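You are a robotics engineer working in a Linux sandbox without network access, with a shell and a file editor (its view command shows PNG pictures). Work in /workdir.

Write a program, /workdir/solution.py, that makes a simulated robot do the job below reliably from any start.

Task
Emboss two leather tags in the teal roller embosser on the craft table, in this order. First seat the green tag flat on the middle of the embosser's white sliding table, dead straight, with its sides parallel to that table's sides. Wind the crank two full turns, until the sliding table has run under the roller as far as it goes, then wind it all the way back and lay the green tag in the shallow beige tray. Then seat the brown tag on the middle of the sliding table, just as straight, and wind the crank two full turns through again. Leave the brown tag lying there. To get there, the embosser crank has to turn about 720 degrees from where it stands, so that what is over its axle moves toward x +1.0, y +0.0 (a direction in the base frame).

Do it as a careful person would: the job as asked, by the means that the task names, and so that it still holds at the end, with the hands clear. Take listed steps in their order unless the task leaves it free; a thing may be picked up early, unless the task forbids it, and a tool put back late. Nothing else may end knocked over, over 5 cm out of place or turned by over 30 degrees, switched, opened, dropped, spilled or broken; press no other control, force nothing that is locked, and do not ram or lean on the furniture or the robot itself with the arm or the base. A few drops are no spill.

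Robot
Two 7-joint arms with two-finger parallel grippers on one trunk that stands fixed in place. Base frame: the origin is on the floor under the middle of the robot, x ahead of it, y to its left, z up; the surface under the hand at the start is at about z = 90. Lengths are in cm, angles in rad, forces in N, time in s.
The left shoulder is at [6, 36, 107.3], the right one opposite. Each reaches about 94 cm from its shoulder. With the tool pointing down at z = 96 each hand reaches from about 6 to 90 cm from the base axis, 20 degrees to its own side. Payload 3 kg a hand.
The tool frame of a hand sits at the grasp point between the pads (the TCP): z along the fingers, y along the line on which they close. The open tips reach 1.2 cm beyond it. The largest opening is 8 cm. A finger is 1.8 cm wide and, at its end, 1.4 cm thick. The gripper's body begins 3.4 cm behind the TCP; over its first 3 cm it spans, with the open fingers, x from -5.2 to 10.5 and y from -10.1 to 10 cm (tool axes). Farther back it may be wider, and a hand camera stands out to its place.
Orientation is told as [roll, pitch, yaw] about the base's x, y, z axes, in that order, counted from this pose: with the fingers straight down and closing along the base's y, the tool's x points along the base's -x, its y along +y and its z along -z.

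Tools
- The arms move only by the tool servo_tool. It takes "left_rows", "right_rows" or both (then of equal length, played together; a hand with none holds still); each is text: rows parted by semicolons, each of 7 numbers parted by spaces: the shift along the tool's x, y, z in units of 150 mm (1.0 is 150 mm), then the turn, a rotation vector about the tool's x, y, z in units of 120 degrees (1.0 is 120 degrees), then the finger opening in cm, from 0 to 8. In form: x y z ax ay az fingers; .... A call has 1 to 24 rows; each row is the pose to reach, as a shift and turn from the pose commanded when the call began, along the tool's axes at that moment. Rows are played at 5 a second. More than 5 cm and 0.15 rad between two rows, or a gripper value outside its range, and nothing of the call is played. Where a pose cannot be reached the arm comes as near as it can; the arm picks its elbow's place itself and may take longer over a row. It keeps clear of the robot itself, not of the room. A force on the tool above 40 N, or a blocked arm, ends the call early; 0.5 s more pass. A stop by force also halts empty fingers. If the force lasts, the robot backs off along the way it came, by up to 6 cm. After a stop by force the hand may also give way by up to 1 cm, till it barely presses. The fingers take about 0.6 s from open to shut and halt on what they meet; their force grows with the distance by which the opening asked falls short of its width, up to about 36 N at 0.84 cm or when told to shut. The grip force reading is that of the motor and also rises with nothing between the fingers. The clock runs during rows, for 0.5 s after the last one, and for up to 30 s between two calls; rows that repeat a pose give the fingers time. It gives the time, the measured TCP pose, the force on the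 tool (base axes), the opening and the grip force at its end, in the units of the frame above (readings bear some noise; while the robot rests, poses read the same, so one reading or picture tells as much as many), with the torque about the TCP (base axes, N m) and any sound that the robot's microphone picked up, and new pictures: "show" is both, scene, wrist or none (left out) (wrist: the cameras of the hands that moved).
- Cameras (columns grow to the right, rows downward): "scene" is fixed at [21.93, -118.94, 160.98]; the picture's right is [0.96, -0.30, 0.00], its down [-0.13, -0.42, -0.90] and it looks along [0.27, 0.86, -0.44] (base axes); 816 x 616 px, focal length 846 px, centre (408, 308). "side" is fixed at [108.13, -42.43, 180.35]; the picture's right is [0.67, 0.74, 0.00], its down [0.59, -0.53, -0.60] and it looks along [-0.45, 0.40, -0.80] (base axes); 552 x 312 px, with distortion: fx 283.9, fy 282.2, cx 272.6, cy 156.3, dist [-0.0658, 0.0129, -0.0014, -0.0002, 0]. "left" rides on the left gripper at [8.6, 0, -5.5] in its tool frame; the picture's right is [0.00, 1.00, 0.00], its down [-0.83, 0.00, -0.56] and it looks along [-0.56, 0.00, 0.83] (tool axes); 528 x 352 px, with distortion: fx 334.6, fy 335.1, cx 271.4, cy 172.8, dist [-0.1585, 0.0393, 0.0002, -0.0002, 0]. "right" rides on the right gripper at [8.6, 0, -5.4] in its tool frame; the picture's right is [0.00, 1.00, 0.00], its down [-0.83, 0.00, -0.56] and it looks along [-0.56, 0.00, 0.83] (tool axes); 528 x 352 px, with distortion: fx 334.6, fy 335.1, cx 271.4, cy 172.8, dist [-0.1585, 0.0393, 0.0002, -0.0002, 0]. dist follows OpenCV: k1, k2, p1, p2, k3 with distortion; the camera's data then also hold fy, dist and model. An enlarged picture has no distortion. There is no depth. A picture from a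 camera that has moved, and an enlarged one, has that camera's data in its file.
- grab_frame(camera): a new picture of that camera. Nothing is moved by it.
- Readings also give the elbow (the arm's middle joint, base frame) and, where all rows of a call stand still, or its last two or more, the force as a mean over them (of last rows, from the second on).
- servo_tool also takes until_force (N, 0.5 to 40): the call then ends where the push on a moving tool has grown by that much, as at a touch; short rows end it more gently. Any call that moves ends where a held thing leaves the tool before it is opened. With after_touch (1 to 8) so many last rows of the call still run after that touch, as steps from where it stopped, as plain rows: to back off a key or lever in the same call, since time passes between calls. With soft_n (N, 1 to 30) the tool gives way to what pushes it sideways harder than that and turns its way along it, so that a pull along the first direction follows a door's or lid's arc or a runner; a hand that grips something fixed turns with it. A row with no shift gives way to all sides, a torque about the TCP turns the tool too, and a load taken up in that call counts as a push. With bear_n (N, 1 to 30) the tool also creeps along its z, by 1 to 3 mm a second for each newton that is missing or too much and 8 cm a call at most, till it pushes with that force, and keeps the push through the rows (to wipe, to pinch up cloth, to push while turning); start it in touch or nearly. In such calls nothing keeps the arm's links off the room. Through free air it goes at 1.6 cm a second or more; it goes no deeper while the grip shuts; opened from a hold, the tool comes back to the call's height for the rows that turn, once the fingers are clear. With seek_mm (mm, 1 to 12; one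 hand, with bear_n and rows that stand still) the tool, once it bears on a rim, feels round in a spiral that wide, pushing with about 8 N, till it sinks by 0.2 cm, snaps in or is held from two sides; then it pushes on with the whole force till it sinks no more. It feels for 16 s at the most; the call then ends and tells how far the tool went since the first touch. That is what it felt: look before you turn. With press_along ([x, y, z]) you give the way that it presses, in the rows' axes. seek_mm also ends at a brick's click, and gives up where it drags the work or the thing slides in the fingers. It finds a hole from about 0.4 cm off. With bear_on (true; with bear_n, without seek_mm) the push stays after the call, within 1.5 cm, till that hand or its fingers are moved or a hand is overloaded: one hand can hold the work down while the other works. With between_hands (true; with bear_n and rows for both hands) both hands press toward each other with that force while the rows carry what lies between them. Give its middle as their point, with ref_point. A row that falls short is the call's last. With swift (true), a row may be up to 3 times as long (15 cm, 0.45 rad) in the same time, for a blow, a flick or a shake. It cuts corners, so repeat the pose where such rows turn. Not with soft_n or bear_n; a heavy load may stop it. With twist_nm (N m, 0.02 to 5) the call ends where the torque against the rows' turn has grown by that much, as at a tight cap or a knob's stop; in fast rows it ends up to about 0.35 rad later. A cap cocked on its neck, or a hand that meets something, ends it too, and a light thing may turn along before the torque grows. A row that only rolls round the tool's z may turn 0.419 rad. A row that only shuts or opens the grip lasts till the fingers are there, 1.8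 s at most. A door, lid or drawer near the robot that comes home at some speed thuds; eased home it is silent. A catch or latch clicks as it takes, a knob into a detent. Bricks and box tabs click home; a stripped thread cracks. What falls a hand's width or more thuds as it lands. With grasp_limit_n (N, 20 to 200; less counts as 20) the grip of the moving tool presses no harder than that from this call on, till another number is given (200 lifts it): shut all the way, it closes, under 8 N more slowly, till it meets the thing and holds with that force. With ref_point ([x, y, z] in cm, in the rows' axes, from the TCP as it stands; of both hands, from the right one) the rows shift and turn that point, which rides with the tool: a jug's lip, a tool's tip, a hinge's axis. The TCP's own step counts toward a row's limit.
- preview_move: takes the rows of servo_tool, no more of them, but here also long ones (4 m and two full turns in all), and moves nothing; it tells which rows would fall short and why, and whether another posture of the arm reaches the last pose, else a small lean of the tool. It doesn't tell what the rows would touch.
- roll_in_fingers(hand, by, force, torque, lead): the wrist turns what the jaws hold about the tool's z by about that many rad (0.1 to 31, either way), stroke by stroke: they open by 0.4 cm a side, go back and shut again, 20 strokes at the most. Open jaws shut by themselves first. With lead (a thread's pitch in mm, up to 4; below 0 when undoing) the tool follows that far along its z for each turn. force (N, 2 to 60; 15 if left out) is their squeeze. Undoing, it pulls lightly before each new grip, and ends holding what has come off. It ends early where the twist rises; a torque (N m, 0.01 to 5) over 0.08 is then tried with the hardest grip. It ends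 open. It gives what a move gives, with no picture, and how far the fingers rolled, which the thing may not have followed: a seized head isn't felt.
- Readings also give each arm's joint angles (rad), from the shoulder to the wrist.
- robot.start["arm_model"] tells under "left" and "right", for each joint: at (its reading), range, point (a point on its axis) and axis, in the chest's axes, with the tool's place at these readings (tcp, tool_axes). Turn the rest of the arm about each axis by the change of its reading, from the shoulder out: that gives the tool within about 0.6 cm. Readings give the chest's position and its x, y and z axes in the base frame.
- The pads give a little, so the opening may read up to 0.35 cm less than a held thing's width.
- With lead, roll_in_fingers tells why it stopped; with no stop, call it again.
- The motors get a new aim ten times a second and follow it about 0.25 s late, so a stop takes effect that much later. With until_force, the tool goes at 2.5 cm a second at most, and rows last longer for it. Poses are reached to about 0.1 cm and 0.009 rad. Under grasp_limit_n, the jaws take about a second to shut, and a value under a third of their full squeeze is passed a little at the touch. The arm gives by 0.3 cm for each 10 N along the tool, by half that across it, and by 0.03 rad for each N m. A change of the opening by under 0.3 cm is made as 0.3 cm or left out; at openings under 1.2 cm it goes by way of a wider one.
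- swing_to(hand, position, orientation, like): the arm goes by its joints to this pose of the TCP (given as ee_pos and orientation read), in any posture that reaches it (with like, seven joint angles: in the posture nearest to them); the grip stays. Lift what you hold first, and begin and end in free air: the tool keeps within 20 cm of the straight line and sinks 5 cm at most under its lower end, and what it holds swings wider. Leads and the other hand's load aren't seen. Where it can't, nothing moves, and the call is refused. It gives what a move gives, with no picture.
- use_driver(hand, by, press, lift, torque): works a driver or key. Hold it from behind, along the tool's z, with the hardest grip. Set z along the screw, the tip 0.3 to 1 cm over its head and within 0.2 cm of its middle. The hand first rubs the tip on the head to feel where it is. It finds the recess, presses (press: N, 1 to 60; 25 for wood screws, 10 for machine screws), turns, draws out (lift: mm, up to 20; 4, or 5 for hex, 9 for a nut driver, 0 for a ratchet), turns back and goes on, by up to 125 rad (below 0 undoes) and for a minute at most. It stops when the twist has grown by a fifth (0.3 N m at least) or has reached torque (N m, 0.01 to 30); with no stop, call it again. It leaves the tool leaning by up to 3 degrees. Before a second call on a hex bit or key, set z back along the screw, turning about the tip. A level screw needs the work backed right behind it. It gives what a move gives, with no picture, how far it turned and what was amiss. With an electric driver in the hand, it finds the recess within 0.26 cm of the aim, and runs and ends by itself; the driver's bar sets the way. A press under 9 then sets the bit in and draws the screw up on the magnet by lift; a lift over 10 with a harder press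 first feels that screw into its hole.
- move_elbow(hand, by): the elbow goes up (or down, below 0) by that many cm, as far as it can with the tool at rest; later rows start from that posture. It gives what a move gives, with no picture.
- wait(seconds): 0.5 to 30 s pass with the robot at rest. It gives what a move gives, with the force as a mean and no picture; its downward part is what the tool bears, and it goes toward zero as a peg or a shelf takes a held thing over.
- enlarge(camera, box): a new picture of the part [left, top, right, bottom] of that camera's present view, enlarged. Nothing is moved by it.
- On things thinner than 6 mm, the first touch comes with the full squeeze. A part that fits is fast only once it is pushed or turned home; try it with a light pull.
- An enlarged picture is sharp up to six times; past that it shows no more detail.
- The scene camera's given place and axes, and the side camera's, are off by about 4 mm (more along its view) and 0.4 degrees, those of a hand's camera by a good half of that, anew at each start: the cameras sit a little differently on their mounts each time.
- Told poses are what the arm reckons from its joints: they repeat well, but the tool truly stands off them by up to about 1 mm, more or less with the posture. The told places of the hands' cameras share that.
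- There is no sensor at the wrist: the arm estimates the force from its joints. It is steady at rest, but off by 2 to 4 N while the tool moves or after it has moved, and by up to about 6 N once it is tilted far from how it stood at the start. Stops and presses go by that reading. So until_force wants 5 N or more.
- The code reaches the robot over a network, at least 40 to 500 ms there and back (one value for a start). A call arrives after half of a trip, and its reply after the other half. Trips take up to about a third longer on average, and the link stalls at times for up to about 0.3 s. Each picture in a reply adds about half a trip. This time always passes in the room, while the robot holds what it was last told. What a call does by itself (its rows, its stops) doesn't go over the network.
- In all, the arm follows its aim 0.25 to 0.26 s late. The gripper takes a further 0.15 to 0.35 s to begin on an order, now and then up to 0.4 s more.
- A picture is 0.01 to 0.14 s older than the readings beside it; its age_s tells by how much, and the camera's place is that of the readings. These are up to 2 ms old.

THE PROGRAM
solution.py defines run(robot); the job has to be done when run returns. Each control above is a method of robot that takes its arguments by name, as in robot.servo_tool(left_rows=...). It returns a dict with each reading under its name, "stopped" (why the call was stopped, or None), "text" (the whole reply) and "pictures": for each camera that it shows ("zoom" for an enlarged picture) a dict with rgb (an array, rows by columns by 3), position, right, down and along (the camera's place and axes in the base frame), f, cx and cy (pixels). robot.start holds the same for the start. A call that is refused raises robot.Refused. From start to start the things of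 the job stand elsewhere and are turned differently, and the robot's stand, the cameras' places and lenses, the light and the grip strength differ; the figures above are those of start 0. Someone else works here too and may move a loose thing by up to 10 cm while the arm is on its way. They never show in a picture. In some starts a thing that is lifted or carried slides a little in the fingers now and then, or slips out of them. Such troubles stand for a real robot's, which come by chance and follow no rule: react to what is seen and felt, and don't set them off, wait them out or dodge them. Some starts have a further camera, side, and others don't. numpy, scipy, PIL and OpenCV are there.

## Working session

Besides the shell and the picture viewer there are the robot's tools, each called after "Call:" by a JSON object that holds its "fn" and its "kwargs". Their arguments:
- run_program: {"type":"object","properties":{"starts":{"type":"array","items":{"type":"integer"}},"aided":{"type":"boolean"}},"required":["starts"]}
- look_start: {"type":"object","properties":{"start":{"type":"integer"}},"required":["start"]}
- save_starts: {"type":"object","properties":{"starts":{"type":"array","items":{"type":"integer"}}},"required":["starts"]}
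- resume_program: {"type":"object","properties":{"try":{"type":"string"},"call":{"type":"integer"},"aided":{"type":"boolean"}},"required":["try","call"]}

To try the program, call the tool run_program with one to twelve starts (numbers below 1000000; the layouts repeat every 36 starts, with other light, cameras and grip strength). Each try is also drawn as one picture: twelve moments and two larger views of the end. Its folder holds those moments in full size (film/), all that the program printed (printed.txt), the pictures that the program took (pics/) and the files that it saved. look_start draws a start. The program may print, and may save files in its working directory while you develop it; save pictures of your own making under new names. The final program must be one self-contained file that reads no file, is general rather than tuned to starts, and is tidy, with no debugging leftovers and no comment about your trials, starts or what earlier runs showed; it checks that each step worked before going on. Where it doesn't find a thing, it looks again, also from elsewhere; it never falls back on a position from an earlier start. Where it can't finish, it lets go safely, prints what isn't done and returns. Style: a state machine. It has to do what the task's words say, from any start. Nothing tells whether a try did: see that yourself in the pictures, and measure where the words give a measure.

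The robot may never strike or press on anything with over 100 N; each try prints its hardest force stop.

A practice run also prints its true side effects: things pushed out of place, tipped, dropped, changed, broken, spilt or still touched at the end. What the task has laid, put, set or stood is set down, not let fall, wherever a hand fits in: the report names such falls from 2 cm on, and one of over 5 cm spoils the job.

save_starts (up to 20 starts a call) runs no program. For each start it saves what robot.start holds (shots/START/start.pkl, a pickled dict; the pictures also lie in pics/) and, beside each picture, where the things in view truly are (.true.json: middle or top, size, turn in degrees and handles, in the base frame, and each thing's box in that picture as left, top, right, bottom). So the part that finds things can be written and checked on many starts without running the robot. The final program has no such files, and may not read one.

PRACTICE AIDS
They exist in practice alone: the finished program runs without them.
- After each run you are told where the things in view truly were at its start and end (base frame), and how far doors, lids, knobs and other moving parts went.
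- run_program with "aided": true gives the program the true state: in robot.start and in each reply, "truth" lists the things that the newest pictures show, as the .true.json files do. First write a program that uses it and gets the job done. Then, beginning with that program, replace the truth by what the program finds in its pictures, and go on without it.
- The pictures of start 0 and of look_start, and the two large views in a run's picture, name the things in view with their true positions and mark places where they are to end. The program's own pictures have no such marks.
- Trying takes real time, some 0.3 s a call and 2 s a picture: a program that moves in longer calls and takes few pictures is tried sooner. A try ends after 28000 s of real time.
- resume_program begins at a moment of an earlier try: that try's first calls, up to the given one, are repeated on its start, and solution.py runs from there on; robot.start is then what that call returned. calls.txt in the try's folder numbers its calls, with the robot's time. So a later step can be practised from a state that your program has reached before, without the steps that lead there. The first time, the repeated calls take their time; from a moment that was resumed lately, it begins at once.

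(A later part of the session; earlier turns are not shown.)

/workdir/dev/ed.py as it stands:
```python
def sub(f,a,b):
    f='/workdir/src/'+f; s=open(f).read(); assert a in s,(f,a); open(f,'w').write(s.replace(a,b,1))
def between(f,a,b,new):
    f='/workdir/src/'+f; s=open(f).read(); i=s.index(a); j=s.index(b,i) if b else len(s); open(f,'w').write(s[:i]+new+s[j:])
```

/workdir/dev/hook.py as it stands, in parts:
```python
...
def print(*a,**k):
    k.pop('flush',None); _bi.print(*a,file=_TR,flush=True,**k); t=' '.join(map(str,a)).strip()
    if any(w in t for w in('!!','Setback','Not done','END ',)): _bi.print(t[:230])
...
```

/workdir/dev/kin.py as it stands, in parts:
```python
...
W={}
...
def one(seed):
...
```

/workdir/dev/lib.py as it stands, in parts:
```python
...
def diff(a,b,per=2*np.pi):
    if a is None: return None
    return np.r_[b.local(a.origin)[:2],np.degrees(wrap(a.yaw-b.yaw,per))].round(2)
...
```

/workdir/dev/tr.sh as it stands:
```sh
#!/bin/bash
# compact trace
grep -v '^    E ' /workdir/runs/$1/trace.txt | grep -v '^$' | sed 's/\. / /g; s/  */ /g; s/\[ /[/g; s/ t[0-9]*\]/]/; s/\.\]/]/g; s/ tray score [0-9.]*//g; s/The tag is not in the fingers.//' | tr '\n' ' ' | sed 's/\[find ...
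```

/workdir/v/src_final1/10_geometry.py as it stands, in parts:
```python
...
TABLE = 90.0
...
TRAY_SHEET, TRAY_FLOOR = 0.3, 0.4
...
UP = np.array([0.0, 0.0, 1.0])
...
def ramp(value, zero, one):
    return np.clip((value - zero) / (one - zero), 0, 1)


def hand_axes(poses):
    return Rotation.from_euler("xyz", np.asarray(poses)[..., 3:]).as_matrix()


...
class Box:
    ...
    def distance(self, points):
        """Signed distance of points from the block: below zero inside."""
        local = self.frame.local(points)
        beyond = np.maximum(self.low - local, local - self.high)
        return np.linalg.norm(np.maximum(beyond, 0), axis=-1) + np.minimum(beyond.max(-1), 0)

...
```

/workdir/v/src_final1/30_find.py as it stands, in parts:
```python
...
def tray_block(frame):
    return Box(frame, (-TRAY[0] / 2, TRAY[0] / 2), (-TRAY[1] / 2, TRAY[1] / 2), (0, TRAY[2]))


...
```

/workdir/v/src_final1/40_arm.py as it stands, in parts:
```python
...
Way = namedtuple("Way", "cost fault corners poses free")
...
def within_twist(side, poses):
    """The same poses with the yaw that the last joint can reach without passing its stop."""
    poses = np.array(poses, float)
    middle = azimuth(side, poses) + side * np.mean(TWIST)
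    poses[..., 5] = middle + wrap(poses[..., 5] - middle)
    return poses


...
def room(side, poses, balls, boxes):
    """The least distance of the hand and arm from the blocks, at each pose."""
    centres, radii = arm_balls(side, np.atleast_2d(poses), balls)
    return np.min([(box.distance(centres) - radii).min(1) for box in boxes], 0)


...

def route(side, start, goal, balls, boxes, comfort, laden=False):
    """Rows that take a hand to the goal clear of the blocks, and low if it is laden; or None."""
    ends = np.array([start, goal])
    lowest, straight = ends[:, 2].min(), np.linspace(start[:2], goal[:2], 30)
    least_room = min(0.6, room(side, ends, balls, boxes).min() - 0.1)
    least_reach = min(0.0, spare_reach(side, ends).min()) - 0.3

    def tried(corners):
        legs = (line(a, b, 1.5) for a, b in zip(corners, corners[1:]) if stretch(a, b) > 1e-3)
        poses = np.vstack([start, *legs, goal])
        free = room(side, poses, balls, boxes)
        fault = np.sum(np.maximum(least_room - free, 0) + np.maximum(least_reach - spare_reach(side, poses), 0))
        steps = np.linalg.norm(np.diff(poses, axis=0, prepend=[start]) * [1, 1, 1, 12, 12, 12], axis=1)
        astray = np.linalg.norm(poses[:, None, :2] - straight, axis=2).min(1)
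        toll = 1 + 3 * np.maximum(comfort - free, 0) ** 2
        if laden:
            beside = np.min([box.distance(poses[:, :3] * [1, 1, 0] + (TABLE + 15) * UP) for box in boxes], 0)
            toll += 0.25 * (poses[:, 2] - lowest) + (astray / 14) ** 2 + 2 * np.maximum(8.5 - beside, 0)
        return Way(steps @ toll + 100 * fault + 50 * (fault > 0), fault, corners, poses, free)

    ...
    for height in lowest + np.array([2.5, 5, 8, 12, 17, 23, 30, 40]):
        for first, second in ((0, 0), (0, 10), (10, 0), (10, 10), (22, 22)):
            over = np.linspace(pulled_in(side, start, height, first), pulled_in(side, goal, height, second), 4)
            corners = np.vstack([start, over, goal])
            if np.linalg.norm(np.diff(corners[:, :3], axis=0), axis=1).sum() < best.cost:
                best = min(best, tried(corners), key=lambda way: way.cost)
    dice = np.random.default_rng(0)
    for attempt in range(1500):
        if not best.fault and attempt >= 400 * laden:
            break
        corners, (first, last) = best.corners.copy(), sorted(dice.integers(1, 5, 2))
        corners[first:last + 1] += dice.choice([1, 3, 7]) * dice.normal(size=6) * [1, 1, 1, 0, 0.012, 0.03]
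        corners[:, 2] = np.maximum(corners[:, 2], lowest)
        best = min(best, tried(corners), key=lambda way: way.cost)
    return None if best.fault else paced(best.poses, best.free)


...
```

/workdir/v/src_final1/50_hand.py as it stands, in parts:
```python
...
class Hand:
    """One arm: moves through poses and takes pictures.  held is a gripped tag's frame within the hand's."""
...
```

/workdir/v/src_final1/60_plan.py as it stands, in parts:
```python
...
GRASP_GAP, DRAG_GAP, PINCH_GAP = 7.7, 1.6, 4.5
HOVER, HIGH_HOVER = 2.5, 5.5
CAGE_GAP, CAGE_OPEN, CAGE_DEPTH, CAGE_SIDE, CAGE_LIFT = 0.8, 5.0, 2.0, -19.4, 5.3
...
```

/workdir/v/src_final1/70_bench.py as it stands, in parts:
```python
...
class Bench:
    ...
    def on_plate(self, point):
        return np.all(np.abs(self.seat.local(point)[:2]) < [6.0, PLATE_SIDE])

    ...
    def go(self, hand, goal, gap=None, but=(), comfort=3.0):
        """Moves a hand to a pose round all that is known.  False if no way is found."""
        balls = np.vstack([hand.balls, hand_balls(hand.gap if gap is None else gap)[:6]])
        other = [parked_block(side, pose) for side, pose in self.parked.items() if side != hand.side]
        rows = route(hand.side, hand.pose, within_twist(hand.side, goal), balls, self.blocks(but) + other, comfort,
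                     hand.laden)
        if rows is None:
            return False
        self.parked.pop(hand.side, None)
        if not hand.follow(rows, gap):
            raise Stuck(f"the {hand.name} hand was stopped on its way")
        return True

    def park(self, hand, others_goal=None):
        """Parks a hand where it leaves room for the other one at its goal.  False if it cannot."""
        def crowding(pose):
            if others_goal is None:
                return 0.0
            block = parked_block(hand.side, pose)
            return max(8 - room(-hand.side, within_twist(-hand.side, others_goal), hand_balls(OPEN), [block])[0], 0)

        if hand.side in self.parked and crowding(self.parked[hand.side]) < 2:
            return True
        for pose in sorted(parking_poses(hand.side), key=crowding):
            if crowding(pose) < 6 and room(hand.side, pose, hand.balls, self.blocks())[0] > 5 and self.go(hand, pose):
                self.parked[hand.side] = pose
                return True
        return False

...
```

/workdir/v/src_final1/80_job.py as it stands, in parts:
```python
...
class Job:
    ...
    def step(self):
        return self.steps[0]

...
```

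Call:
{"fn": "run_program", "kwargs": {"starts": [182,192], "aided": true}}

```text
start 182: the program ran to its end; ended at 563 s after 172 calls; force stops 0; side effects: leather tag was let fall 5 cm into its place; picture: runs/024_start182/film.png
truly, at the start (base frame, cm): leather tag middle [76.0, -36.8, 90.2], turned -179.0 degrees; embosser table top [48.4, -34.3, 95.0], turned -135.0 degrees; embosser crank middle [46.2, -52.8, 105.3], turned to 0.0 degrees (shut 0.0, open 720.0); finished work tray top [38.6, -66.0, 90.2], turned -8.0 degrees; leather tag middle [54.8, -10.4, 90.2], turned -132.0 degrees; embosser yoke middle [56.6, -42.4, 101.2], slid to -0.0 (shut 0.0, open 0.8); embosser roller middle [56.6, -42.4, 97.8], turned to 0.0 degrees (shut 0.0, open 360.0); embosser table middle [51.8, -37.7, 94.5], slid to 0.0 (shut 0.0, open 16.0); finished work tray middle [38.6, -66.0, 92.0], turned -8.0 degrees
truly, at the end (base frame, cm): leather tag middle [37.9, -65.1, 90.6], turned 82.0 degrees; embosser table top [59.8, -45.6, 95.0], turned -135.0 degrees; embosser crank middle [46.2, -52.8, 105.3], turned to 720.0 degrees (shut 0.0, open 720.0); finished work tray top [38.0, -64.9, 90.2], turned -7.0 degrees; leather tag middle [59.7, -45.6, 95.2], turned -135.0 degrees; embosser yoke middle [56.6, -42.4, 101.3], slid to 0.06 (shut 0.0, open 0.8); embosser roller middle [56.6, -42.4, 97.9], turned to 309.3 degrees (shut 0.0, open 360.0); embosser table middle [63.1, -49.0, 94.5], slid to 16.0 (shut 0.0, open 16.0); finished work tray middle [38.0, -64.9, 92.0], turned -7.0 degrees
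truly, parts that move: embosser crank turns from 0 (shut) to 720 (open) degrees: 0 at the start, 0 to 720 on the way, 720 at the end; embosser yoke slides from 0 (shut) to 8 (open) mm: -0 at the start, -0 to 0.6 on the way, 0.6 at the end; embosser roller turns from 0 (shut) to 360 (open) degrees: 0 at the start, 0 to 309.3 on the way, 309.3 at the end; embosser table slides from 0 (shut) to 160 (open) mm: 0 at the start, 0 to 160 on the way, 160 at the end; badge press lever turns from 0 (shut) to 65 (open) degrees: -0 at the start, -0 to -0 on the way, -0 at the end; badge press ram slides from 0 (shut) to 50 (open) mm: -0 at the start, -0 to -0 on the way, -0 at the end; craft pen drawer slides from 0 (shut) to 368 (open) mm: 0 at the start, 0 to 0 on the way, 0 at the end
!!STOP 25 stopped in row 12 (right hand): the held thing left the tool; the commanded pose is now the measured one [ 53.42 -26.22  98.68   0.    -0.21  -0.83] [0.4, -0.2, -2.2]
!!STOP 47 stopped in row 16 (right hand): the held thing left the tool; the commanded pose is now the measured one [ 63.75 -15.67  93.74  -0.    -0.04   0.61] [0.5, -0.3, -1.6]
!!STOP 112 stopped in row 17 (right hand): the held thing left the tool; the commanded pose is now the measured one [ 35.74 -68.1   97.12   0.    -0.    -0.78] [-0.4, 1.9, -0.4]
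END calls 172 t 563.3 max elbow dev 19.6 cpu 78

start 192: the program ran to its end; ended at 403 s after 123 calls; force stops 0; side effects: none; picture: runs/024_start192/film.png
truly, at the start (base frame, cm): leather tag middle [86.1, -1.1, 90.2], turned 14.0 degrees; embosser table top [62.6, -20.2, 95.0], turned -135.0 degrees; embosser crank middle [60.3, -38.7, 105.3], turned to 0.0 degrees (shut 0.0, open 720.0); finished work tray top [64.2, -57.8, 90.2], turned -5.0 degrees; leather tag middle [78.2, 9.9, 90.2], turned -81.0 degrees; badge press lever middle [22.0, -68.8, 127.0], turned to -0.0 degrees (shut 0.0, open 65.0); badge press ram middle [26.2, -64.3, 105.1], slid to -0.0 (shut 0.0, open 5.0); embosser table middle [65.9, -23.5, 94.5], slid to 0.0 (shut 0.0, open 16.0); embosser yoke middle [70.7, -28.3, 101.2], slid to -0.0 (shut 0.0, open 0.8); embosser roller middle [70.7, -28.3, 97.8], turned to 0.0 degrees (shut 0.0, open 360.0)
truly, at the end (base frame, cm): leather tag middle [63.8, -57.2, 90.6], turned 45.0 degrees; embosser table top [73.9, -31.5, 95.0], turned -135.0 degrees; embosser crank middle [60.3, -38.7, 105.3], turned to 720.0 degrees (shut 0.0, open 720.0); finished work tray top [64.0, -57.5, 90.2], turned -3.0 degrees; leather tag middle [73.8, -31.4, 95.2], turned -135.0 degrees; badge press lever middle [22.0, -68.8, 127.0], turned to -0.0 degrees (shut 0.0, open 65.0); badge press ram middle [26.2, -64.3, 105.1], slid to -0.0 (shut 0.0, open 5.0); embosser yoke middle [70.7, -28.3, 101.3], slid to 0.06 (shut 0.0, open 0.8); finished work tray middle [64.0, -57.5, 92.0], turned -3.0 degrees; embosser roller middle [70.7, -28.3, 97.9], turned to 215.1 degrees (shut 0.0, open 360.0)
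truly, parts that move: embosser crank turns from 0 (shut) to 720 (open) degrees: 0 at the start, 0 to 720 on the way, 720 at the end; badge press lever turns from 0 (shut) to 65 (open) degrees: -0 at the start, -0 to -0 on the way, -0 at the end; badge press ram slides from 0 (shut) to 50 (open) mm: -0 at the start, -0 to -0 on the way, -0 at the end; embosser table slides from 0 (shut) to 160 (open) mm: 0 at the start, 0 to 160 on the way, 160 at the end; embosser yoke slides from 0 (shut) to 8 (open) mm: -0 at the start, -0 to 0.6 on the way, 0.6 at the end; embosser roller turns from 0 (shut) to 360 (open) degrees: 0 at the start, -2.5 to 216.9 on the way, 215.1 at the end; craft pen drawer slides from 0 (shut) to 368 (open) mm: 0 at the start, 0 to 0 on the way, 0 at the end
END calls 123 t 402.9 max elbow dev 7.5 cpu 45
```

```bash
cd /workdir; dev/tr.sh 024_start182 900; echo; dev/tr.sh 024_start192 700 | head -8; python - <<'EOF'
import pickle,numpy as np
np.set_printoptions(suppress=True,linewidth=200,precision=2)
L=pickle.load(open('/workdir/runs/024_start182/log.pkl','rb'))
for c in L['calls']:
    if c['de']>7 or 105<c['n']<130: print(c['n'],c['state'],c['h'],c['pose'],np.array(c['q']),c['elbow'],'%.1f'%c['de'],c['F'])
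EOF
```

```text
[survey c0] plate [0.99 0.64 197 ]Done: find the embosser, the tray and the tags. 
[find c5] tag 90.0 [1 0.41 180 ] [pick c7] [drag c7] touch [0.01 -0.01 0.03] [3 0] 
[find c13] tag 90.0 [1 0.19 180 ] [pick c16] tag 90.0 [1 0.54 180 ] touch [0.02 -0 0.03] [-0.2 -2.2 0.1] [carry c23]  !!STOP 25 stopped in row 12 (right hand): the held thing left the tool; the commanded pose is now the measured one [53.42 -26.22 98.68 0 -0.21 -0.83] [0.4, -0.2, -2.2] [lost c25] 
[find c26] tag 90.0 [1 0.2 177 ] [pick c28] [drag c28] touch [-0.01 0.03 0.02] [6.1 3.5] 
[find c34] tag 90.0 [1 0.26 180 ] [pick c38] tag 90.0 [1 0.44 180 ] touch [0.02 0.03 0.03] [0.1 0.4 -1.3] [carry c45]  !!STOP 47 stopped in row 16 (right hand): the held thing left the tool; the commanded pose is now the measured one [63.75 -15.67 93.74 -0 -0.04 0.61] [0.5, -0.3, -1.6] [lost c47] 
[find c48] tag 90.0 [1 0.29 180 ] [pick c50] tag 90.0 [1 0.44 180 ] touch [0.09 0.04 0.02] [2.1 -0.7 0.8] [carry c58] [lay c61] in hand [1 0.47 80 ] [0.31 -0.04 -0.17] [-0.4 0.23 -0.32] touch [0.018 -0.124 -0.097 0 -0.004 0.004] [1.8 -0.6 1.1] [check_seat c66] plate [1 0.29 197 ] tag 95.0 [1 0.23 180 ]The green tag lies 0.34 cm off the middle and 0.31 degrees off straight. Done: seat the green tag on the sliding table. 
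[clear c68] room -3.1 pinch 0.3 [-2 -2 -0.65] surprise [-0.2 0 -0.01] 
[clear c81] room 2.3 [take_crank c81] cage gap 0.81 [-1.5 0.9 -1.2] [wind c84] 177 [-0 -1 -1] 354 [-0 0 -2] 531 [1 -1 -1] 708 [-3 1 0] 726 [-3 2 0] 726 [-4 3 2] [check_wind c90] travel 14.3Done: wind the green tag through. 
[clear c91] [wind c91] 542 [-1 -0 -2] 366 [3 -1 1] 189 [0 1 -2] 11 [2 -1 0] -5 [5 -3 0] -5 [2 -4 1] [check_wind c97] travel 0.1Done: wind the sliding table back. 
[find c100] tag 95.0 [1 0.26 180 ] [pick c104] tag 95.0 [1 0.42 180 ] touch [0 0.03 0.02] [-1.2 0.7 -2.2] [carry c110]  !!STOP 112 stopped in row 17 (right hand): the held thing left the tool; the commanded pose is now the measured one [35.74 -68.1 97.12 0 -0 -0.78] [-0.4, 1.9, -0.4] [lost c112] 
[find c113] tag 90.4 [1 0.29 180 ] [pick c117] tag 90.4 [1 0.49 180 ] touch [0 0.01 0.02] [0.3 -0.1 -0.9] [carry c123] [lay c124] touch [-0.001 0.046 0.06 0 -0.004 0 ] [-0.2 0.9 -1.5] [check_tray c128] tag 90.4 [1 0.22 180 ]Done: lay the green tag in the tray. 
[find c130] tag 90.0 [1 0.41 180 ] [pick c132] tag 90.0 [1 0.52 180 ] touch [-0.03 0.06 0.03] [-1.9 0.1 -0.8] [carry c138] [lay c139] in hand [1 0.23 90 ] [0.04 -0.03 -0.01] [-0.17 -0.17 -0.07] touch [0.048 -0.012 0.018 0.005 0 0.003] [-0.7 -0.2 -1.1] [check_seat c144] plate [1 0.55 197 ] tag 95.0 [1 0.28 180 ]The brown tag lies 0.09 cm off the middle and 0.29 degrees off straight. Done: seat the brown tag on the sliding table. 
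[clear c146] room 2.4 [take_crank c148] cage gap 0.89 [-0.6 1.4 0.9] [wind c151] 177 [-0 -0 -2] 354 [-2 0 -0] 531 [2 1 0] 708 [-1 0 -1] 727 [-2 3 0] 727 [-2 3 2] [check_wind c157] travel 14.3Done: wind the brown tag through. [return_tray c160] pinch 0.3 [2.2 3 0.66] surprise [-0.4 0.2 0 ] [return_tray c171]Done: leave the tray where it stood. [withdraw c171]Done: take the hands clear. END calls 172 t 563.3 max elbow dev 19.6 cpu 78 


[survey c0] plate [1 0.6 197 ]Done: find the embosser, the tray and the tags. 
[find c5] tag 90.0 [1 0.23 180 ] [pick c7] [drag c7] touch [-0.06 0.05 -0.37] [-6.1 3.5] 
[find c11] tag 90.0 [1 0.2 180 ] [pick c13] tag 90.0 [0.84 0.78 180 ] free [1 0.18 180 ] [79.5 -5.1 89.9] [0 -0] touch [0.04 -0.01 0.02] [-1.1 -0.3 0 ] [carry c21] [lay c22] in hand [0.87 0.5 98 ] [0.09 -0.01 -0.08] [0.22 0.23 -0.13] touch [-0.105 0.001 -0.043 0 -0.005 0.005] [-2.3 -0.5 0.5] [check_seat c27] plate [1 0.35 197 ] tag 95.0 [1 0.36 180 ]The green tag lies 0.14 cm off the middle and 0.54 degrees off straight. Done: seat the green tag on the sliding table. 
[clear c29] room -0.2 pinch 0.3 [0 -2 0] surprise [-0.2 0.4 0.02] 
[clear c41] room 1.5 [take_crank c41] cage gap 0.88 [0.5 0 -0.4] [wind c44] 177 [3 -1 0] 354 [-1 2 3] 531 [2 -1 -1] 708 [-1 1 -1] 725 [0 1 1] 726 [-2 1 1] [check_wind c50] travel 14.3Done: wind the green tag through. 
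[clear c51] [wind c51] 543 [1 -0 1] 366 [4 -1 3] 189 [-1 1 1] 11 [2 -2 2] -5 [4 -3 3] -5 [4 -3 1] [check_wind c57] travel 0.1Done: wind the sliding table back. 
[find c60] tag 95.0 [1 0.24 180 ] [pick c64] tag 95.0 [1 0.26 180 ] touch [0.07 0.02 0.05] [-0.6 -0.1 0.4] [carry c70] [lay c72] touch [0.03 -0.037 0.04 0.002 0.003 0.002] [0.7 0 0.4] [check_tray c76] tag 90.4 [1 0.18 180 ]Done: lay the green tag in the tray. 
[find c78] tag 90.0 [1 0.29 180 ] [pick c81] tag 90.0 [1 0.35 180 ] touch [0.05 -0.03 0.03] [0.9 -1 1.3] [carry c87] [lay c89] in hand [0.83 0.32 76 ] [-0.06 0.02 -0.05] [-0.17 0.11 -0.1 ] touch [-0.032 -0.004 0.008 -0.002 -0.002 0.005] [-0.4 -0.6 0.9] [check_seat c94] plate [1 0.37 197 ] tag 95.0 [1 0.36 180 ]The brown tag lies 0.07 cm off the middle and 0.20 degrees off straight. Done: seat the brown tag on the sliding table. 
1 survey left [ 44.21  47.82 128.04   0.     0.     0.3 ] [ 0.39 -0.55 -0.48  2.   -0.25  1.64  0.25] [-2.2, 43.51, 137.98] 9.8 [2.0, -2.9, 0.9]
10 drag_tag right [ 76.05 -36.7   94.2   -0.    -0.18   2.88] [-0.53  0.86  0.76  1.3  -0.5   1.36 -2.64] [33.0, -45.2, 123.3] 9.0 [0.6, 1.8, -1.1]
11 drag_tag right [ 75.99 -36.69  91.77  -0.    -0.18   2.88] [-0.53  0.89  0.74  1.32 -0.51  1.32 -2.63] [33.3, -45.43, 122.59] 9.2 [1.1, 0.1, 0.3]
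12 drag_tag right [ 78.99 -36.68  91.77  -0.    -0.18   2.88] [-0.43  0.99  0.71  1.1  -0.53  1.4  -2.67] [35.41, -43.6, 119.3] 7.4 [-2.6, 0.1, 6.8]
13 drag_tag right [ 78.96 -36.7   93.79  -0.    -0.18   2.88] [-0.43  0.97  0.72  1.08 -0.51  1.44 -2.67] [35.17, -43.39, 120.0] 7.1 [0.4, 0.1, -1.5]
36 find_tag left [ 44.27  47.92 127.96   0.     0.     0.3 ] [ 0.37 -0.55 -0.47  2.   -0.24  1.64  0.24] [-2.1, 43.09, 138.1] 9.3 [0.9, -2.3, -2.1]
59 carry_tag right [ 39.02 -58.64 127.95  -0.     0.    -0.6 ] [-0.04 -0.52 -0.4   2.   -0.2   1.63  0.2 ] [-3.3, -38.8, 138.51] 7.6 [0.3, 1.6, -1.1]
70 clear_tray left [ 44.1   47.76 128.09  -0.     0.     0.3 ] [ 0.88 -0.76 -0.73  1.97 -0.49  1.76  0.5 ] [-0.79, 52.9, 134.41] 19.6 [1.8, -2.0, -1.6]
82 take_crank right [ 42.84 -56.11 110.8    0.    -0.     0.78] [ 0.39 -0.6  -0.77  2.39 -0.42  1.24 -0.92] [-3.8, -46.21, 136.7] 14.0 [-0.3, 0.2, -1.1]
83 take_crank right [ 42.77 -56.17 105.49   0.    -0.     0.78] [ 0.4  -0.56 -0.84  2.48 -0.46  1.1  -0.92] [-2.7, -46.38, 137.0] 13.6 [-1.4, 1.4, -1.3]
84 take_crank right [ 42.76 -56.17 105.49   0.    -0.     0.79] [ 0.4  -0.56 -0.84  2.48 -0.46  1.1  -0.92] [-2.7, -46.38, 137.0] 13.6 [-1.5, 0.9, -1.2]
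85 wind right [ 42.97 -56.32  92.48   0.    -0.     0.79] [ 0.55 -0.25 -1.09  2.63 -0.36  0.66 -1.03] [6.4, -44.4, 138.9] 7.2 [-0.2, -1.2, -0.9]
86 wind right [ 42.33 -55.64 105.51   0.     0.01   0.79] [ 0.37 -0.56 -0.8   2.5  -0.45  1.1  -0.92] [-2.99, -45.91, 137.11] 13.3 [-0.5, 0.2, -2.5]
88 wind right [ 41.78 -55.19 105.34   0.    -0.     0.79] [ 0.35 -0.58 -0.79  2.52 -0.45  1.1  -0.92] [-3.82, -45.8, 136.91] 13.6 [-2.6, 0.8, 0.3]
89 wind right [ 43.26 -56.59 105.54   0.    -0.     0.79] [ 0.38 -0.52 -0.83  2.47 -0.43  1.09 -0.95] [-1.92, -45.71, 137.5] 12.6 [-3.3, 2.1, 0.3]
90 wind right [ 43.26 -56.59 105.5   -0.    -0.     0.79] [ 0.38 -0.52 -0.83  2.47 -0.43  1.08 -0.95] [-1.92, -45.71, 137.5] 12.6 [-3.8, 2.7, 1.7]
92 wind right [ 42.52 -56.01  92.41   0.     0.01   0.79] [ 0.5  -0.25 -1.05  2.65 -0.37  0.66 -1.02] [6.11, -44.1, 138.9] 7.1 [-1.0, -0.2, -2.1]
93 wind right [ 43.2  -56.62 105.51  -0.     0.     0.79] [ 0.39 -0.53 -0.83  2.47 -0.44  1.09 -0.94] [-2.1, -45.9, 137.3] 12.9 [2.6, -1.4, 0.6]
94 wind right [ 42.05 -55.34  92.48   0.01  -0.     0.78] [ 0.52 -0.3  -1.07  2.67 -0.42  0.67 -0.97] [4.9, -44.99, 138.7] 8.5 [0.1, 0.8, -1.9]
95 wind right [ 43.72 -56.98 105.37  -0.01  -0.     0.79] [ 0.43 -0.53 -0.87  2.45 -0.45  1.08 -0.94] [-1.59, -46.51, 137.29] 13.2 [2.0, -1.0, 0.5]
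96 wind right [ 42.31 -55.76 105.64   0.01  -0.     0.79] [ 0.4  -0.58 -0.83  2.49 -0.46  1.11 -0.91] [-3.4, -46.51, 136.81] 14.1 [4.7, -3.2, 0.1]
97 wind right [ 42.34 -55.8  105.47   0.     0.01   0.79] [ 0.39 -0.57 -0.82  2.5  -0.47  1.11 -0.91] [-3.19, -46.4, 136.93] 13.8 [2.3, -3.9, 1.4]
99 check_wind right [ 42.34 -55.81 105.47   0.     0.01   0.79] [ 0.39 -0.57 -0.83  2.5  -0.47  1.11 -0.91] [-3.1, -46.4, 136.91] 13.8 [-0.1, -1.2, -0.7]
100 check_wind right [ 42.4  -55.69 110.66   0.     0.     0.79] [ 0.38 -0.62 -0.76  2.4  -0.43  1.24 -0.91] [-4.4, -46.3, 136.49] 14.4 [-0.6, 0.6, -1.5]
107 pick_tag right [ 47.69 -33.62  97.21   0.     0.    -0.79] [ 0.23 -0.24 -0.18  2.62 -0.06  0.77  0.89] [6.6, -37.4, 139.9] 1.4 [-0.3, 0.3, -0.4]
108 pick_tag right [ 47.72 -33.54  96.22   0.     0.    -0.79] [ 0.24 -0.22 -0.18  2.63 -0.06  0.73  0.89] [7.22, -37.2, 139.91] 1.3 [-1.2, 0.7, -2.2]
109 pick_tag right [ 47.71 -33.55  96.22   0.     0.    -0.79] [ 0.24 -0.22 -0.18  2.63 -0.06  0.73  0.89] [7.22, -37.2, 139.91] 1.3 [-1.1, 0.5, -2.6]
110 pick_tag right [ 47.74 -33.52  98.7    0.     0.    -0.79] [ 0.23 -0.27 -0.17  2.6  -0.06  0.81  0.89] [5.6, -37.5, 139.9] 1.5 [0.0, 0.6, -1.7]
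111 carry_tag right [ 34.89 -49.74  97.15  -0.    -0.06  -0.67] [-0.08 -0.66 -0.42  2.94 -0.38  0.79  0.51] [-7.61, -38.29, 136.92] 7.9 [-0.4, -0.5, -1.8]
112 carry_tag right [ 35.74 -68.1   97.12   0.    -0.    -0.78] [-0.08 -0.25 -0.75  2.56 -0.23  0.78  0.13] [3.69, -41.51, 139.4] 5.5 [-0.4, 1.9, -0.4]
113 lost_tag right [ 35.72 -68.05  99.12   0.    -0.    -0.78] [-0.1  -0.29 -0.73  2.54 -0.26  0.84  0.15] [2.2, -41.18, 139.31] 6.3 [0.2, 0.5, -0.9]
114 find_tag right [ 35.42 -67.82 125.52   0.     0.3   -0.82] [-0.1  -0.23 -0.63  1.75 -0.1   1.87  0.11] [4.89, -40.81, 139.6] 4.1 [0.1, 1.7, -0.7]
116 find_tag right [ 37.02 -69.59 109.22  -0.01   0.31  -0.83] [-0.12 -0.13 -0.67  2.09 -0.07  1.46  0.07] [7.79, -41.4, 139.49] 2.4 [1.6, 0.5, 0.2]
118 pick_tag right [ 34.61 -66.89  94.14   0.01   0.    -0.76] [-0.12 -0.21 -0.72  2.63 -0.21  0.69  0.09] [4.71, -41.31, 139.49] 4.6 [-1.7, -0.5, 0.1]
120 pick_tag right [ 34.63 -66.96  92.62  -0.    -0.01  -0.77] [-0.12 -0.17 -0.73  2.64 -0.2   0.63  0.08] [6.19, -41.61, 139.49] 3.7 [-1.5, -0.9, -0.8]
121 pick_tag right [ 34.63 -66.87  91.62  -0.    -0.    -0.77] [-0.1  -0.14 -0.74  2.65 -0.17  0.59  0.06] [7.11, -41.7, 139.4] 3.1 [0.3, -0.1, -0.9]
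122 pick_tag right [ 34.62 -66.87  91.61   0.    -0.    -0.77] [-0.1  -0.14 -0.74  2.65 -0.17  0.59  0.06] [7.11, -41.7, 139.4] 3.1 [0.1, 0.0, -1.2]
123 pick_tag right [ 34.63 -66.94  94.11   0.    -0.    -0.77] [-0.13 -0.21 -0.71  2.63 -0.22  0.68  0.1 ] [4.69, -41.31, 139.51] 4.6 [-0.2, 0.0, -2.7]
124 carry_tag right [ 35.83 -68.14  97.07   0.     0.    -0.78] [-0.13 -0.23 -0.7   2.55 -0.2   0.78  0.11] [4.41, -41.21, 139.5] 4.7 [0.9, -0.9, -1.7]
125 lay_tag right [ 35.72 -68.19  92.39   0.    -0.    -0.78] [-0.1  -0.1  -0.73  2.59 -0.12  0.62  0.04] [8.3, -41.8, 139.42] 2.2 [-0.4, 0.3, -2.0]
126 lay_tag right [ 35.77 -68.13  91.66   0.    -0.    -0.78] [-0.1  -0.08 -0.74  2.6  -0.09  0.6   0.02] [9.1, -41.89, 139.29] 1.7 [-0.2, 0.9, -1.5]
127 lay_tag right [ 35.77 -68.14  91.65   0.    -0.    -0.78] [-0.1  -0.08 -0.74  2.6  -0.09  0.6   0.02] [9.1, -41.89, 139.29] 1.7 [0.0, 0.8, -1.4]
128 lay_tag right [ 35.74 -68.16  97.14   0.    -0.    -0.78] [-0.14 -0.23 -0.69  2.56 -0.21  0.77  0.12] [4.21, -40.98, 139.49] 4.7 [0.0, -1.0, -1.3]
129 check_tray right [ 35.33 -67.63 125.58   0.     0.3   -0.83] [-0.15 -0.22 -0.58  1.75 -0.09  1.87  0.11] [5.08, -40.4, 139.6] 3.7 [0.5, -0.1, -0.5]
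149 take_crank right [ 42.67 -55.96 110.85   0.     0.     0.79] [ 0.29 -0.56 -0.69  2.4  -0.37  1.23 -0.97] [-3.39, -44.3, 137.42] 12.0 [-1.3, -0.2, -0.5]
150 take_crank right [ 42.63 -56.14 105.47   0.    -0.01   0.79] [ 0.31 -0.52 -0.76  2.49 -0.39  1.07 -0.97] [-2.3, -44.6, 137.71] 11.7 [-0.6, 1.5, 1.0]
151 take_crank right [ 42.63 -56.14 105.48   0.    -0.01   0.79] [ 0.31 -0.52 -0.76  2.49 -0.39  1.07 -0.97] [-2.3, -44.6, 137.71] 11.7 [-0.6, 1.4, 0.9]
153 wind right [ 42.15 -55.61 105.44   0.    -0.01   0.79] [ 0.28 -0.53 -0.73  2.52 -0.39  1.07 -0.97] [-2.8, -44.21, 137.68] 11.6 [-2.4, 0.3, -0.2]
155 wind right [ 41.66 -55.17 105.33   0.    -0.01   0.79] [ 0.27 -0.55 -0.72  2.53 -0.4   1.07 -0.96] [-3.48, -44.29, 137.42] 12.0 [-1.1, 0.5, -0.7]
156 wind right [ 43.21 -56.69 105.52  -0.     0.     0.78] [ 0.3  -0.48 -0.75  2.47 -0.38  1.07 -0.99] [-1.2, -44.1, 138.1] 10.7 [-2.1, 3.4, 0.5]
157 wind right [ 43.21 -56.69 105.5   -0.     0.     0.78] [ 0.3  -0.48 -0.75  2.47 -0.38  1.06 -0.99] [-1.2, -44.1, 138.1] 10.7 [-2.2, 3.1, 2.1]
159 check_wind right [ 43.2  -56.68 105.5   -0.     0.     0.78] [ 0.3  -0.48 -0.75  2.47 -0.38  1.06 -0.99] [-1.31, -44.1, 138.09] 10.8 [0.9, 1.2, -0.8]
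160 check_wind right [ 43.29 -56.66 110.61   0.    -0.     0.79] [ 0.29 -0.53 -0.7   2.38 -0.35  1.21 -1.  ] [-2.49, -44.1, 137.78] 11.4 [0.5, -0.6, -2.0]
```

```bash
cd /workdir; python - <<'EOF'
import pickle,numpy as np
L=pickle.load(open('/workdir/runs/024_start182/log.pkl','rb'))
t=[w for w in L['views'] if w['truth']][3]['truth']; print(type(t), (list(t)[:3] if isinstance(t,dict) else t[:1]))
for w in L['views']:
    t=w['truth']
    if not t: continue
    th=t if isinstance(t,list) else t.get('things',t)
    print(w['n'],w['state'],w['hand'],[(x['name'][-6:],{k:v for k,v in x.items() if k in('turned_to','at','angle','joint','middle','yaw','tilt')}) for x in th if 'roller' in x['name'] or (x['name']=='leather tag' and 60<w['n']<110)])
EOF
```

```text
<class 'list'> [{'name': 'leather tag', 'centre': [79.0, -36.8, 90.2], 'size': [6.0, 9.0, 0.4], 'yaw': -179.0, 'tilt': 0, 'foot_top_z': [90.0, 90.4]}]
3 survey right []
5 survey right [('roller', {})]
7 find_tag right [('roller', {})]
16 find_tag right [('roller', {})]
19 pick_tag right [('roller', {})]
28 find_tag right [('roller', {})]
50 find_tag right [('roller', {})]
54 pick_tag left [('roller', {})]
62 lay_tag left [('er tag', {'yaw': 45.0, 'tilt': 177}), ('er tag', {'yaw': -132.0, 'tilt': 0}), ('roller', {})]
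91 check_wind right [('er tag', {'yaw': 45.0, 'tilt': 180}), ('er tag', {'yaw': -132.0, 'tilt': 0}), ('roller', {})]
115 find_tag right [('roller', {})]
117 find_tag right [('roller', {})]
119 pick_tag right [('roller', {})]
130 check_tray right [('roller', {})]
132 find_tag right [('roller', {})]
134 pick_tag right [('roller', {})]
140 lay_tag right [('roller', {})]
146 check_seat right [('roller', {})]
148 clear_tray right [('roller', {})]
158 check_wind right [('roller', {})]
162 return_tray right [('roller', {})]
171 return_tray right [('roller', {})]
```

```bash
cd /workdir; python - <<'EOF'
import pickle,numpy as np
L=pickle.load(open('/workdir/runs/024_start182/log.pkl','rb'))
first=True
for w in L['views']:
    t=w['truth']
    if not t: continue
    r=[x for x in t if 'roller' in x['name']]
    if first and r: print(r[0]); first=False
    print(w['n'],w['state'],w['hand'],[{k:v for k,v in x.items() if k not in('name','size','centre','box','foot_top_z')} for x in r][:1],[(x['centre'],x['yaw'],x['tilt']) for x in t if x['name']=='leather tag'][:1])
EOF
```

```text
3 survey right [] [([76.0, -36.8, 90.2], -179.0, 0)]
{'name': 'embosser roller', 'centre': [56.6, -42.4, 97.8], 'moves': 'turns', 'axis': [-0.71, -0.71, 0.0], 'pivot': [56.6, -42.4, 97.8], 'now': 0.0, 'shut_open': [0.0, 360.0]}
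5 survey right [{'moves': 'turns', 'axis': [-0.71, -0.71, 0.0], 'pivot': [56.6, -42.4, 97.8], 'now': 0.0, 'shut_open': [0.0, 360.0]}] [([76.0, -36.8, 90.2], -179.0, 0)]
7 find_tag right [{'moves': 'turns', 'axis': [-0.71, -0.71, 0.0], 'pivot': [56.6, -42.4, 97.8], 'now': 0.0, 'shut_open': [0.0, 360.0]}] [([76.0, -36.8, 90.2], -179.0, 0)]
16 find_tag right [{'moves': 'turns', 'axis': [-0.71, -0.71, 0.0], 'pivot': [56.6, -42.4, 97.8], 'now': 0.0, 'shut_open': [0.0, 360.0]}] [([79.0, -36.8, 90.2], -179.0, 0)]
19 pick_tag right [{'moves': 'turns', 'axis': [-0.71, -0.71, 0.0], 'pivot': [56.6, -42.4, 97.8], 'now': 0.0, 'shut_open': [0.0, 360.0]}] [([79.0, -36.8, 90.2], -179.0, 0)]
28 find_tag right [{'moves': 'turns', 'axis': [-0.71, -0.71, 0.0], 'pivot': [56.6, -42.4, 97.8], 'now': 0.0, 'shut_open': [0.0, 360.0]}] [([57.7, -22.9, 90.2], 69.0, 180)]
50 find_tag right [{'moves': 'turns', 'axis': [-0.71, -0.71, 0.0], 'pivot': [56.6, -42.4, 97.8], 'now': 0.0, 'shut_open': [0.0, 360.0]}] [([63.9, -16.0, 90.2], -46.0, 180)]
54 pick_tag left [{'moves': 'turns', 'axis': [-0.71, -0.71, 0.0], 'pivot': [56.6, -42.4, 97.8], 'now': 0.0, 'shut_open': [0.0, 360.0]}] [([63.9, -16.0, 90.2], -46.0, 180)]
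62 lay_tag left [{'moves': 'turns', 'axis': [-0.71, -0.71, 0.0], 'pivot': [56.6, -42.4, 97.8], 'now': 0.0, 'shut_open': [0.0, 360.0]}] [([48.3, -34.3, 97.5], 45.0, 177)]
91 check_wind right [{'moves': 'turns', 'axis': [-0.71, -0.71, 0.0], 'pivot': [56.6, -42.4, 97.9], 'now': 263.4, 'shut_open': [0.0, 360.0]}] [([59.1, -44.9, 95.2], 45.0, 180)]
115 find_tag right [{'moves': 'turns', 'axis': [-0.71, -0.71, 0.0], 'pivot': [56.6, -42.4, 97.8], 'now': 88.5, 'shut_open': [0.0, 360.0]}] [([34.7, -66.9, 90.6], 46.0, 180)]
117 find_tag right [{'moves': 'turns', 'axis': [-0.71, -0.71, 0.0], 'pivot': [56.6, -42.4, 97.8], 'now': 88.5, 'shut_open': [0.0, 360.0]}] [([34.7, -66.9, 90.6], 46.0, 180)]
119 pick_tag right [{'moves': 'turns', 'axis': [-0.71, -0.71, 0.0], 'pivot': [56.6, -42.4, 97.8], 'now': 88.5, 'shut_open': [0.0, 360.0]}] [([34.7, -66.9, 90.6], 46.0, 180)]
130 check_tray right [{'moves': 'turns', 'axis': [-0.71, -0.71, 0.0], 'pivot': [56.6, -42.4, 97.8], 'now': 88.5, 'shut_open': [0.0, 360.0]}] [([35.8, -68.2, 90.6], 45.0, 180)]
132 find_tag right [{'moves': 'turns', 'axis': [-0.71, -0.71, 0.0], 'pivot': [56.6, -42.4, 97.8], 'now': 88.5, 'shut_open': [0.0, 360.0]}] [([35.8, -68.2, 90.6], 45.0, 180)]
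134 pick_tag right [{'moves': 'turns', 'axis': [-0.71, -0.71, 0.0], 'pivot': [56.6, -42.4, 97.8], 'now': 88.5, 'shut_open': [0.0, 360.0]}] [([35.8, -68.2, 90.6], 45.0, 180)]
140 lay_tag right [{'moves': 'turns', 'axis': [-0.71, -0.71, 0.0], 'pivot': [56.6, -42.4, 97.8], 'now': 88.5, 'shut_open': [0.0, 360.0]}] [([35.8, -68.2, 90.6], 45.0, 180)]
146 check_seat right [{'moves': 'turns', 'axis': [-0.71, -0.71, 0.0], 'pivot': [56.6, -42.4, 97.8], 'now': 88.5, 'shut_open': [0.0, 360.0]}] [([35.8, -68.2, 90.6], 45.0, 180)]
148 clear_tray right [{'moves': 'turns', 'axis': [-0.71, -0.71, 0.0], 'pivot': [56.6, -42.4, 97.8], 'now': 88.5, 'shut_open': [0.0, 360.0]}] [([35.8, -68.2, 90.6], 45.0, 180)]
158 check_wind right [{'moves': 'turns', 'axis': [-0.71, -0.71, 0.0], 'pivot': [56.6, -42.4, 97.9], 'now': 309.3, 'shut_open': [0.0, 360.0]}] [([35.8, -68.2, 90.6], 45.0, 180)]
162 return_tray right [{'moves': 'turns', 'axis': [-0.71, -0.71, 0.0], 'pivot': [56.6, -42.4, 97.9], 'now': 309.3, 'shut_open': [0.0, 360.0]}] [([35.8, -68.2, 90.6], 45.0, 180)]
171 return_tray right [{'moves': 'turns', 'axis': [-0.71, -0.71, 0.0], 'pivot': [56.6, -42.4, 97.9], 'now': 309.3, 'shut_open': [0.0, 360.0]}] [([37.9, -65.1, 90.6], 82.0, 180)]
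```

```bash
cd /workdir; export OMP_NUM_THREADS=1 OPENBLAS_NUM_THREADS=1; cat > dev/falls.py <<'EOF'
# falls.py FROM TO STEP: kin runs; how far/long the held tag is >5 (>4.8) cm over the tray floor or plate
import sys; _a=list(map(int,sys.argv[1:4])); sys.argv=['x']; __name__='k'
exec(open('/workdir/dev/kin.py').read())
_play=Hand.play; R=Counter()
def play2(self,poses,**lim):
    b=W['job'].bench
    if self.laden and self.asked_gap<1:
        P=within_twist(self.side,np.vstack([self.pose,poses])); t=P[:,:3]+hand_axes(P)@self.held.origin
        d=np.linalg.norm(np.diff(t,axis=0),axis=1); t=t[1:]
        out=tray_block(b.tray).distance(t*[1,1,0]+92*UP); f=t[:,2]-90.4
        R['tray cm']+=d[(out<0)&(f>4.85)].sum(); R['tray rows']+=((out<0)&(f>4.85)).sum(); R['near cm']+=d[(out<3)&(f>5)].sum()
        R['max']=max(R['max'],f[out<0].max(initial=0))
        R['plate cm']+=d[np.array([b.on_plate(p) for p in t])&(t[:,2]>99.8)].sum()
        if W['state']=='carry_tag' and W['job'].step.target=='tray':
            R['rows']+=len(poses); R['room']=min(R.get('room',9),room(self.side,P,self.balls,b.blocks(['green'])).min())
    _play(self,poses,**lim)
Hand.play=play2
for seed in range(*_a):
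    R.clear(); o=io.StringIO()
    with contextlib.redirect_stdout(o): one(seed)
    print(o.getvalue().split(' drops')[0],{k:round(float(v),1) for k,v in R.items()},o.getvalue().split('cpu')[1].strip(),flush=True)
EOF
python dev/falls.py 0 8 2 > /tmp/f0.txt & python dev/falls.py 1 8 2 > /tmp/f1.txt; wait; cat /tmp/f0.txt /tmp/f1.txt | sort -n
cat > /tmp/e.py <<'EOF'
exec(open('/workdir/dev/ed.py').read())
sub('40_arm.py','''def route(side, start, goal, balls, boxes, comfort, laden=False):
    """Rows that take a hand to the goal clear of the blocks, and low if it is laden; or None."""''',
'''def route(side, start, goal, balls, boxes, comfort, risk=None):
    """Rows that take a hand to the goal clear of the blocks; or None.
    For a laden hand, risk(poses) tells how bad a slip would be; its way stays low and shuns that."""''')
between('40_arm.py','        if laden:\n','        return Way(','''        if risk:
            toll += 0.25 * (poses[:, 2] - lowest) + (astray / 14) ** 2 + risk(poses)
''')
sub('40_arm.py','attempt >= 400 * laden','attempt >= (600 if risk else 0)')
sub('60_plan.py','HOVER, HIGH_HOVER = 2.5, 5.5','HOVER, HIGH_HOVER = 2.5, 4.6')
sub('70_bench.py','''        rows = route(hand.side, hand.pose, within_twist(hand.side, goal), balls, self.blocks(but) + other, comfort,
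                     hand.laden)
''','''        rows = route(hand.side, hand.pose, within_twist(hand.side, goal), balls, self.blocks(but) + other, comfort,
                     self.slip_risk(hand.held) if hand.laden else None)
''')
sub('70_bench.py','''    def park(self, hand''','''    def slip_risk(self, held):
        """Rates hand poses by what a slip would do there: the tag may land on something tall, or fall far into
        the tray."""
        blocks, tray = self.blocks(), tray_block(self.tray)

        def risk(poses):
            places = poses[:, :3] + hand_axes(poses) @ held.origin
            ground = places * [1, 1, 0] + TABLE * UP
            beside = np.min([block.distance(ground + 15 * UP) for block in blocks], 0)
            too_high = ramp(places[:, 2] - TABLE - TRAY_FLOOR, HIGH_HOVER, HIGH_HOVER + 1)
            return 2 * np.maximum(8.5 - beside, 0) + 20 * too_high * ramp(tray.distance(ground + 2 * UP), 4, 0)

        return risk

    def park(self, hand''')
EOF
python /tmp/e.py
python dev/falls.py 0 8 2 > /tmp/f0.txt & python dev/falls.py 1 8 2 > /tmp/f1.txt; wait; echo; cat /tmp/f0.txt /tmp/f1.txt | sort -n
```

```text
0 0 ok {'tray cm': 11.7, 'tray rows': 9.0, 'near cm': 14.5, 'max': 5.5, 'plate cm': 0.0, 'rows': 25.0, 'room': 1.7} 23
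1 1 ok {'tray cm': 11.5, 'tray rows': 9.0, 'near cm': 14.2, 'max': 5.5, 'plate cm': 0.0, 'rows': 22.0, 'room': 1.9} 26
2 2 ok {'tray cm': 19.8, 'tray rows': 16.0, 'near cm': 22.5, 'max': 5.8, 'plate cm': 0.0, 'rows': 32.0, 'room': 1.8} 27
3 3 ok {'tray cm': 12.2, 'tray rows': 10.0, 'near cm': 14.7, 'max': 5.5, 'plate cm': 0.0, 'rows': 24.0, 'room': 1.9} 25
4 4 ok {'tray cm': 13.0, 'tray rows': 11.0, 'near cm': 16.9, 'max': 5.7, 'plate cm': 0.0, 'rows': 21.0, 'room': 1.7} 21
5 5 ok {'tray cm': 14.5, 'tray rows': 14.0, 'near cm': 21.5, 'max': 5.5, 'plate cm': 0.0, 'rows': 45.0, 'room': 1.5} 30
6 6 ok {'tray cm': 14.3, 'tray rows': 11.0, 'near cm': 18.6, 'max': 5.5, 'plate cm': 0.0, 'rows': 22.0, 'room': 1.9} 24
7 7 ok {'tray cm': 13.8, 'tray rows': 11.0, 'near cm': 21.9, 'max': 5.7, 'plate cm': 0.0, 'rows': 45.0, 'room': 1.4} 25

0 0 ok {'tray cm': 0.0, 'tray rows': 0.0, 'near cm': 0.0, 'max': 4.6, 'plate cm': 0.0, 'rows': 31.0, 'room': 1.0} 31
1 1 ok {'tray cm': 0.0, 'tray rows': 0.0, 'near cm': 0.0, 'max': 4.6, 'plate cm': 0.0, 'rows': 28.0, 'room': 1.0} 36
2 2 ok {'tray cm': 0.0, 'tray rows': 0.0, 'near cm': 0.0, 'max': 4.6, 'plate cm': 0.0, 'rows': 38.0, 'room': 1.0} 37
3 3 ok {'tray cm': 0.0, 'tray rows': 0.0, 'near cm': 0.0, 'max': 4.6, 'plate cm': 0.0, 'rows': 28.0, 'room': 1.0} 37
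4 4 ok {'tray cm': 0.0, 'tray rows': 0.0, 'near cm': 1.0, 'max': 4.6, 'plate cm': 0.0, 'rows': 28.0, 'room': 1.0} 32
5 5 ok {'tray cm': 0.0, 'tray rows': 0.0, 'near cm': 0.0, 'max': 4.6, 'plate cm': 0.0, 'rows': 47.0, 'room': 0.9} 42
6 6 ok {'tray cm': 0.0, 'tray rows': 0.0, 'near cm': 0.0, 'max': 4.6, 'plate cm': 0.0, 'rows': 33.0, 'room': 1.0} 37
7 7 ok {'tray cm': 0.0, 'tray rows': 0.0, 'near cm': 0.0, 'max': 4.6, 'plate cm': 0.0, 'rows': 50.0, 'room': 1.0} 39
```

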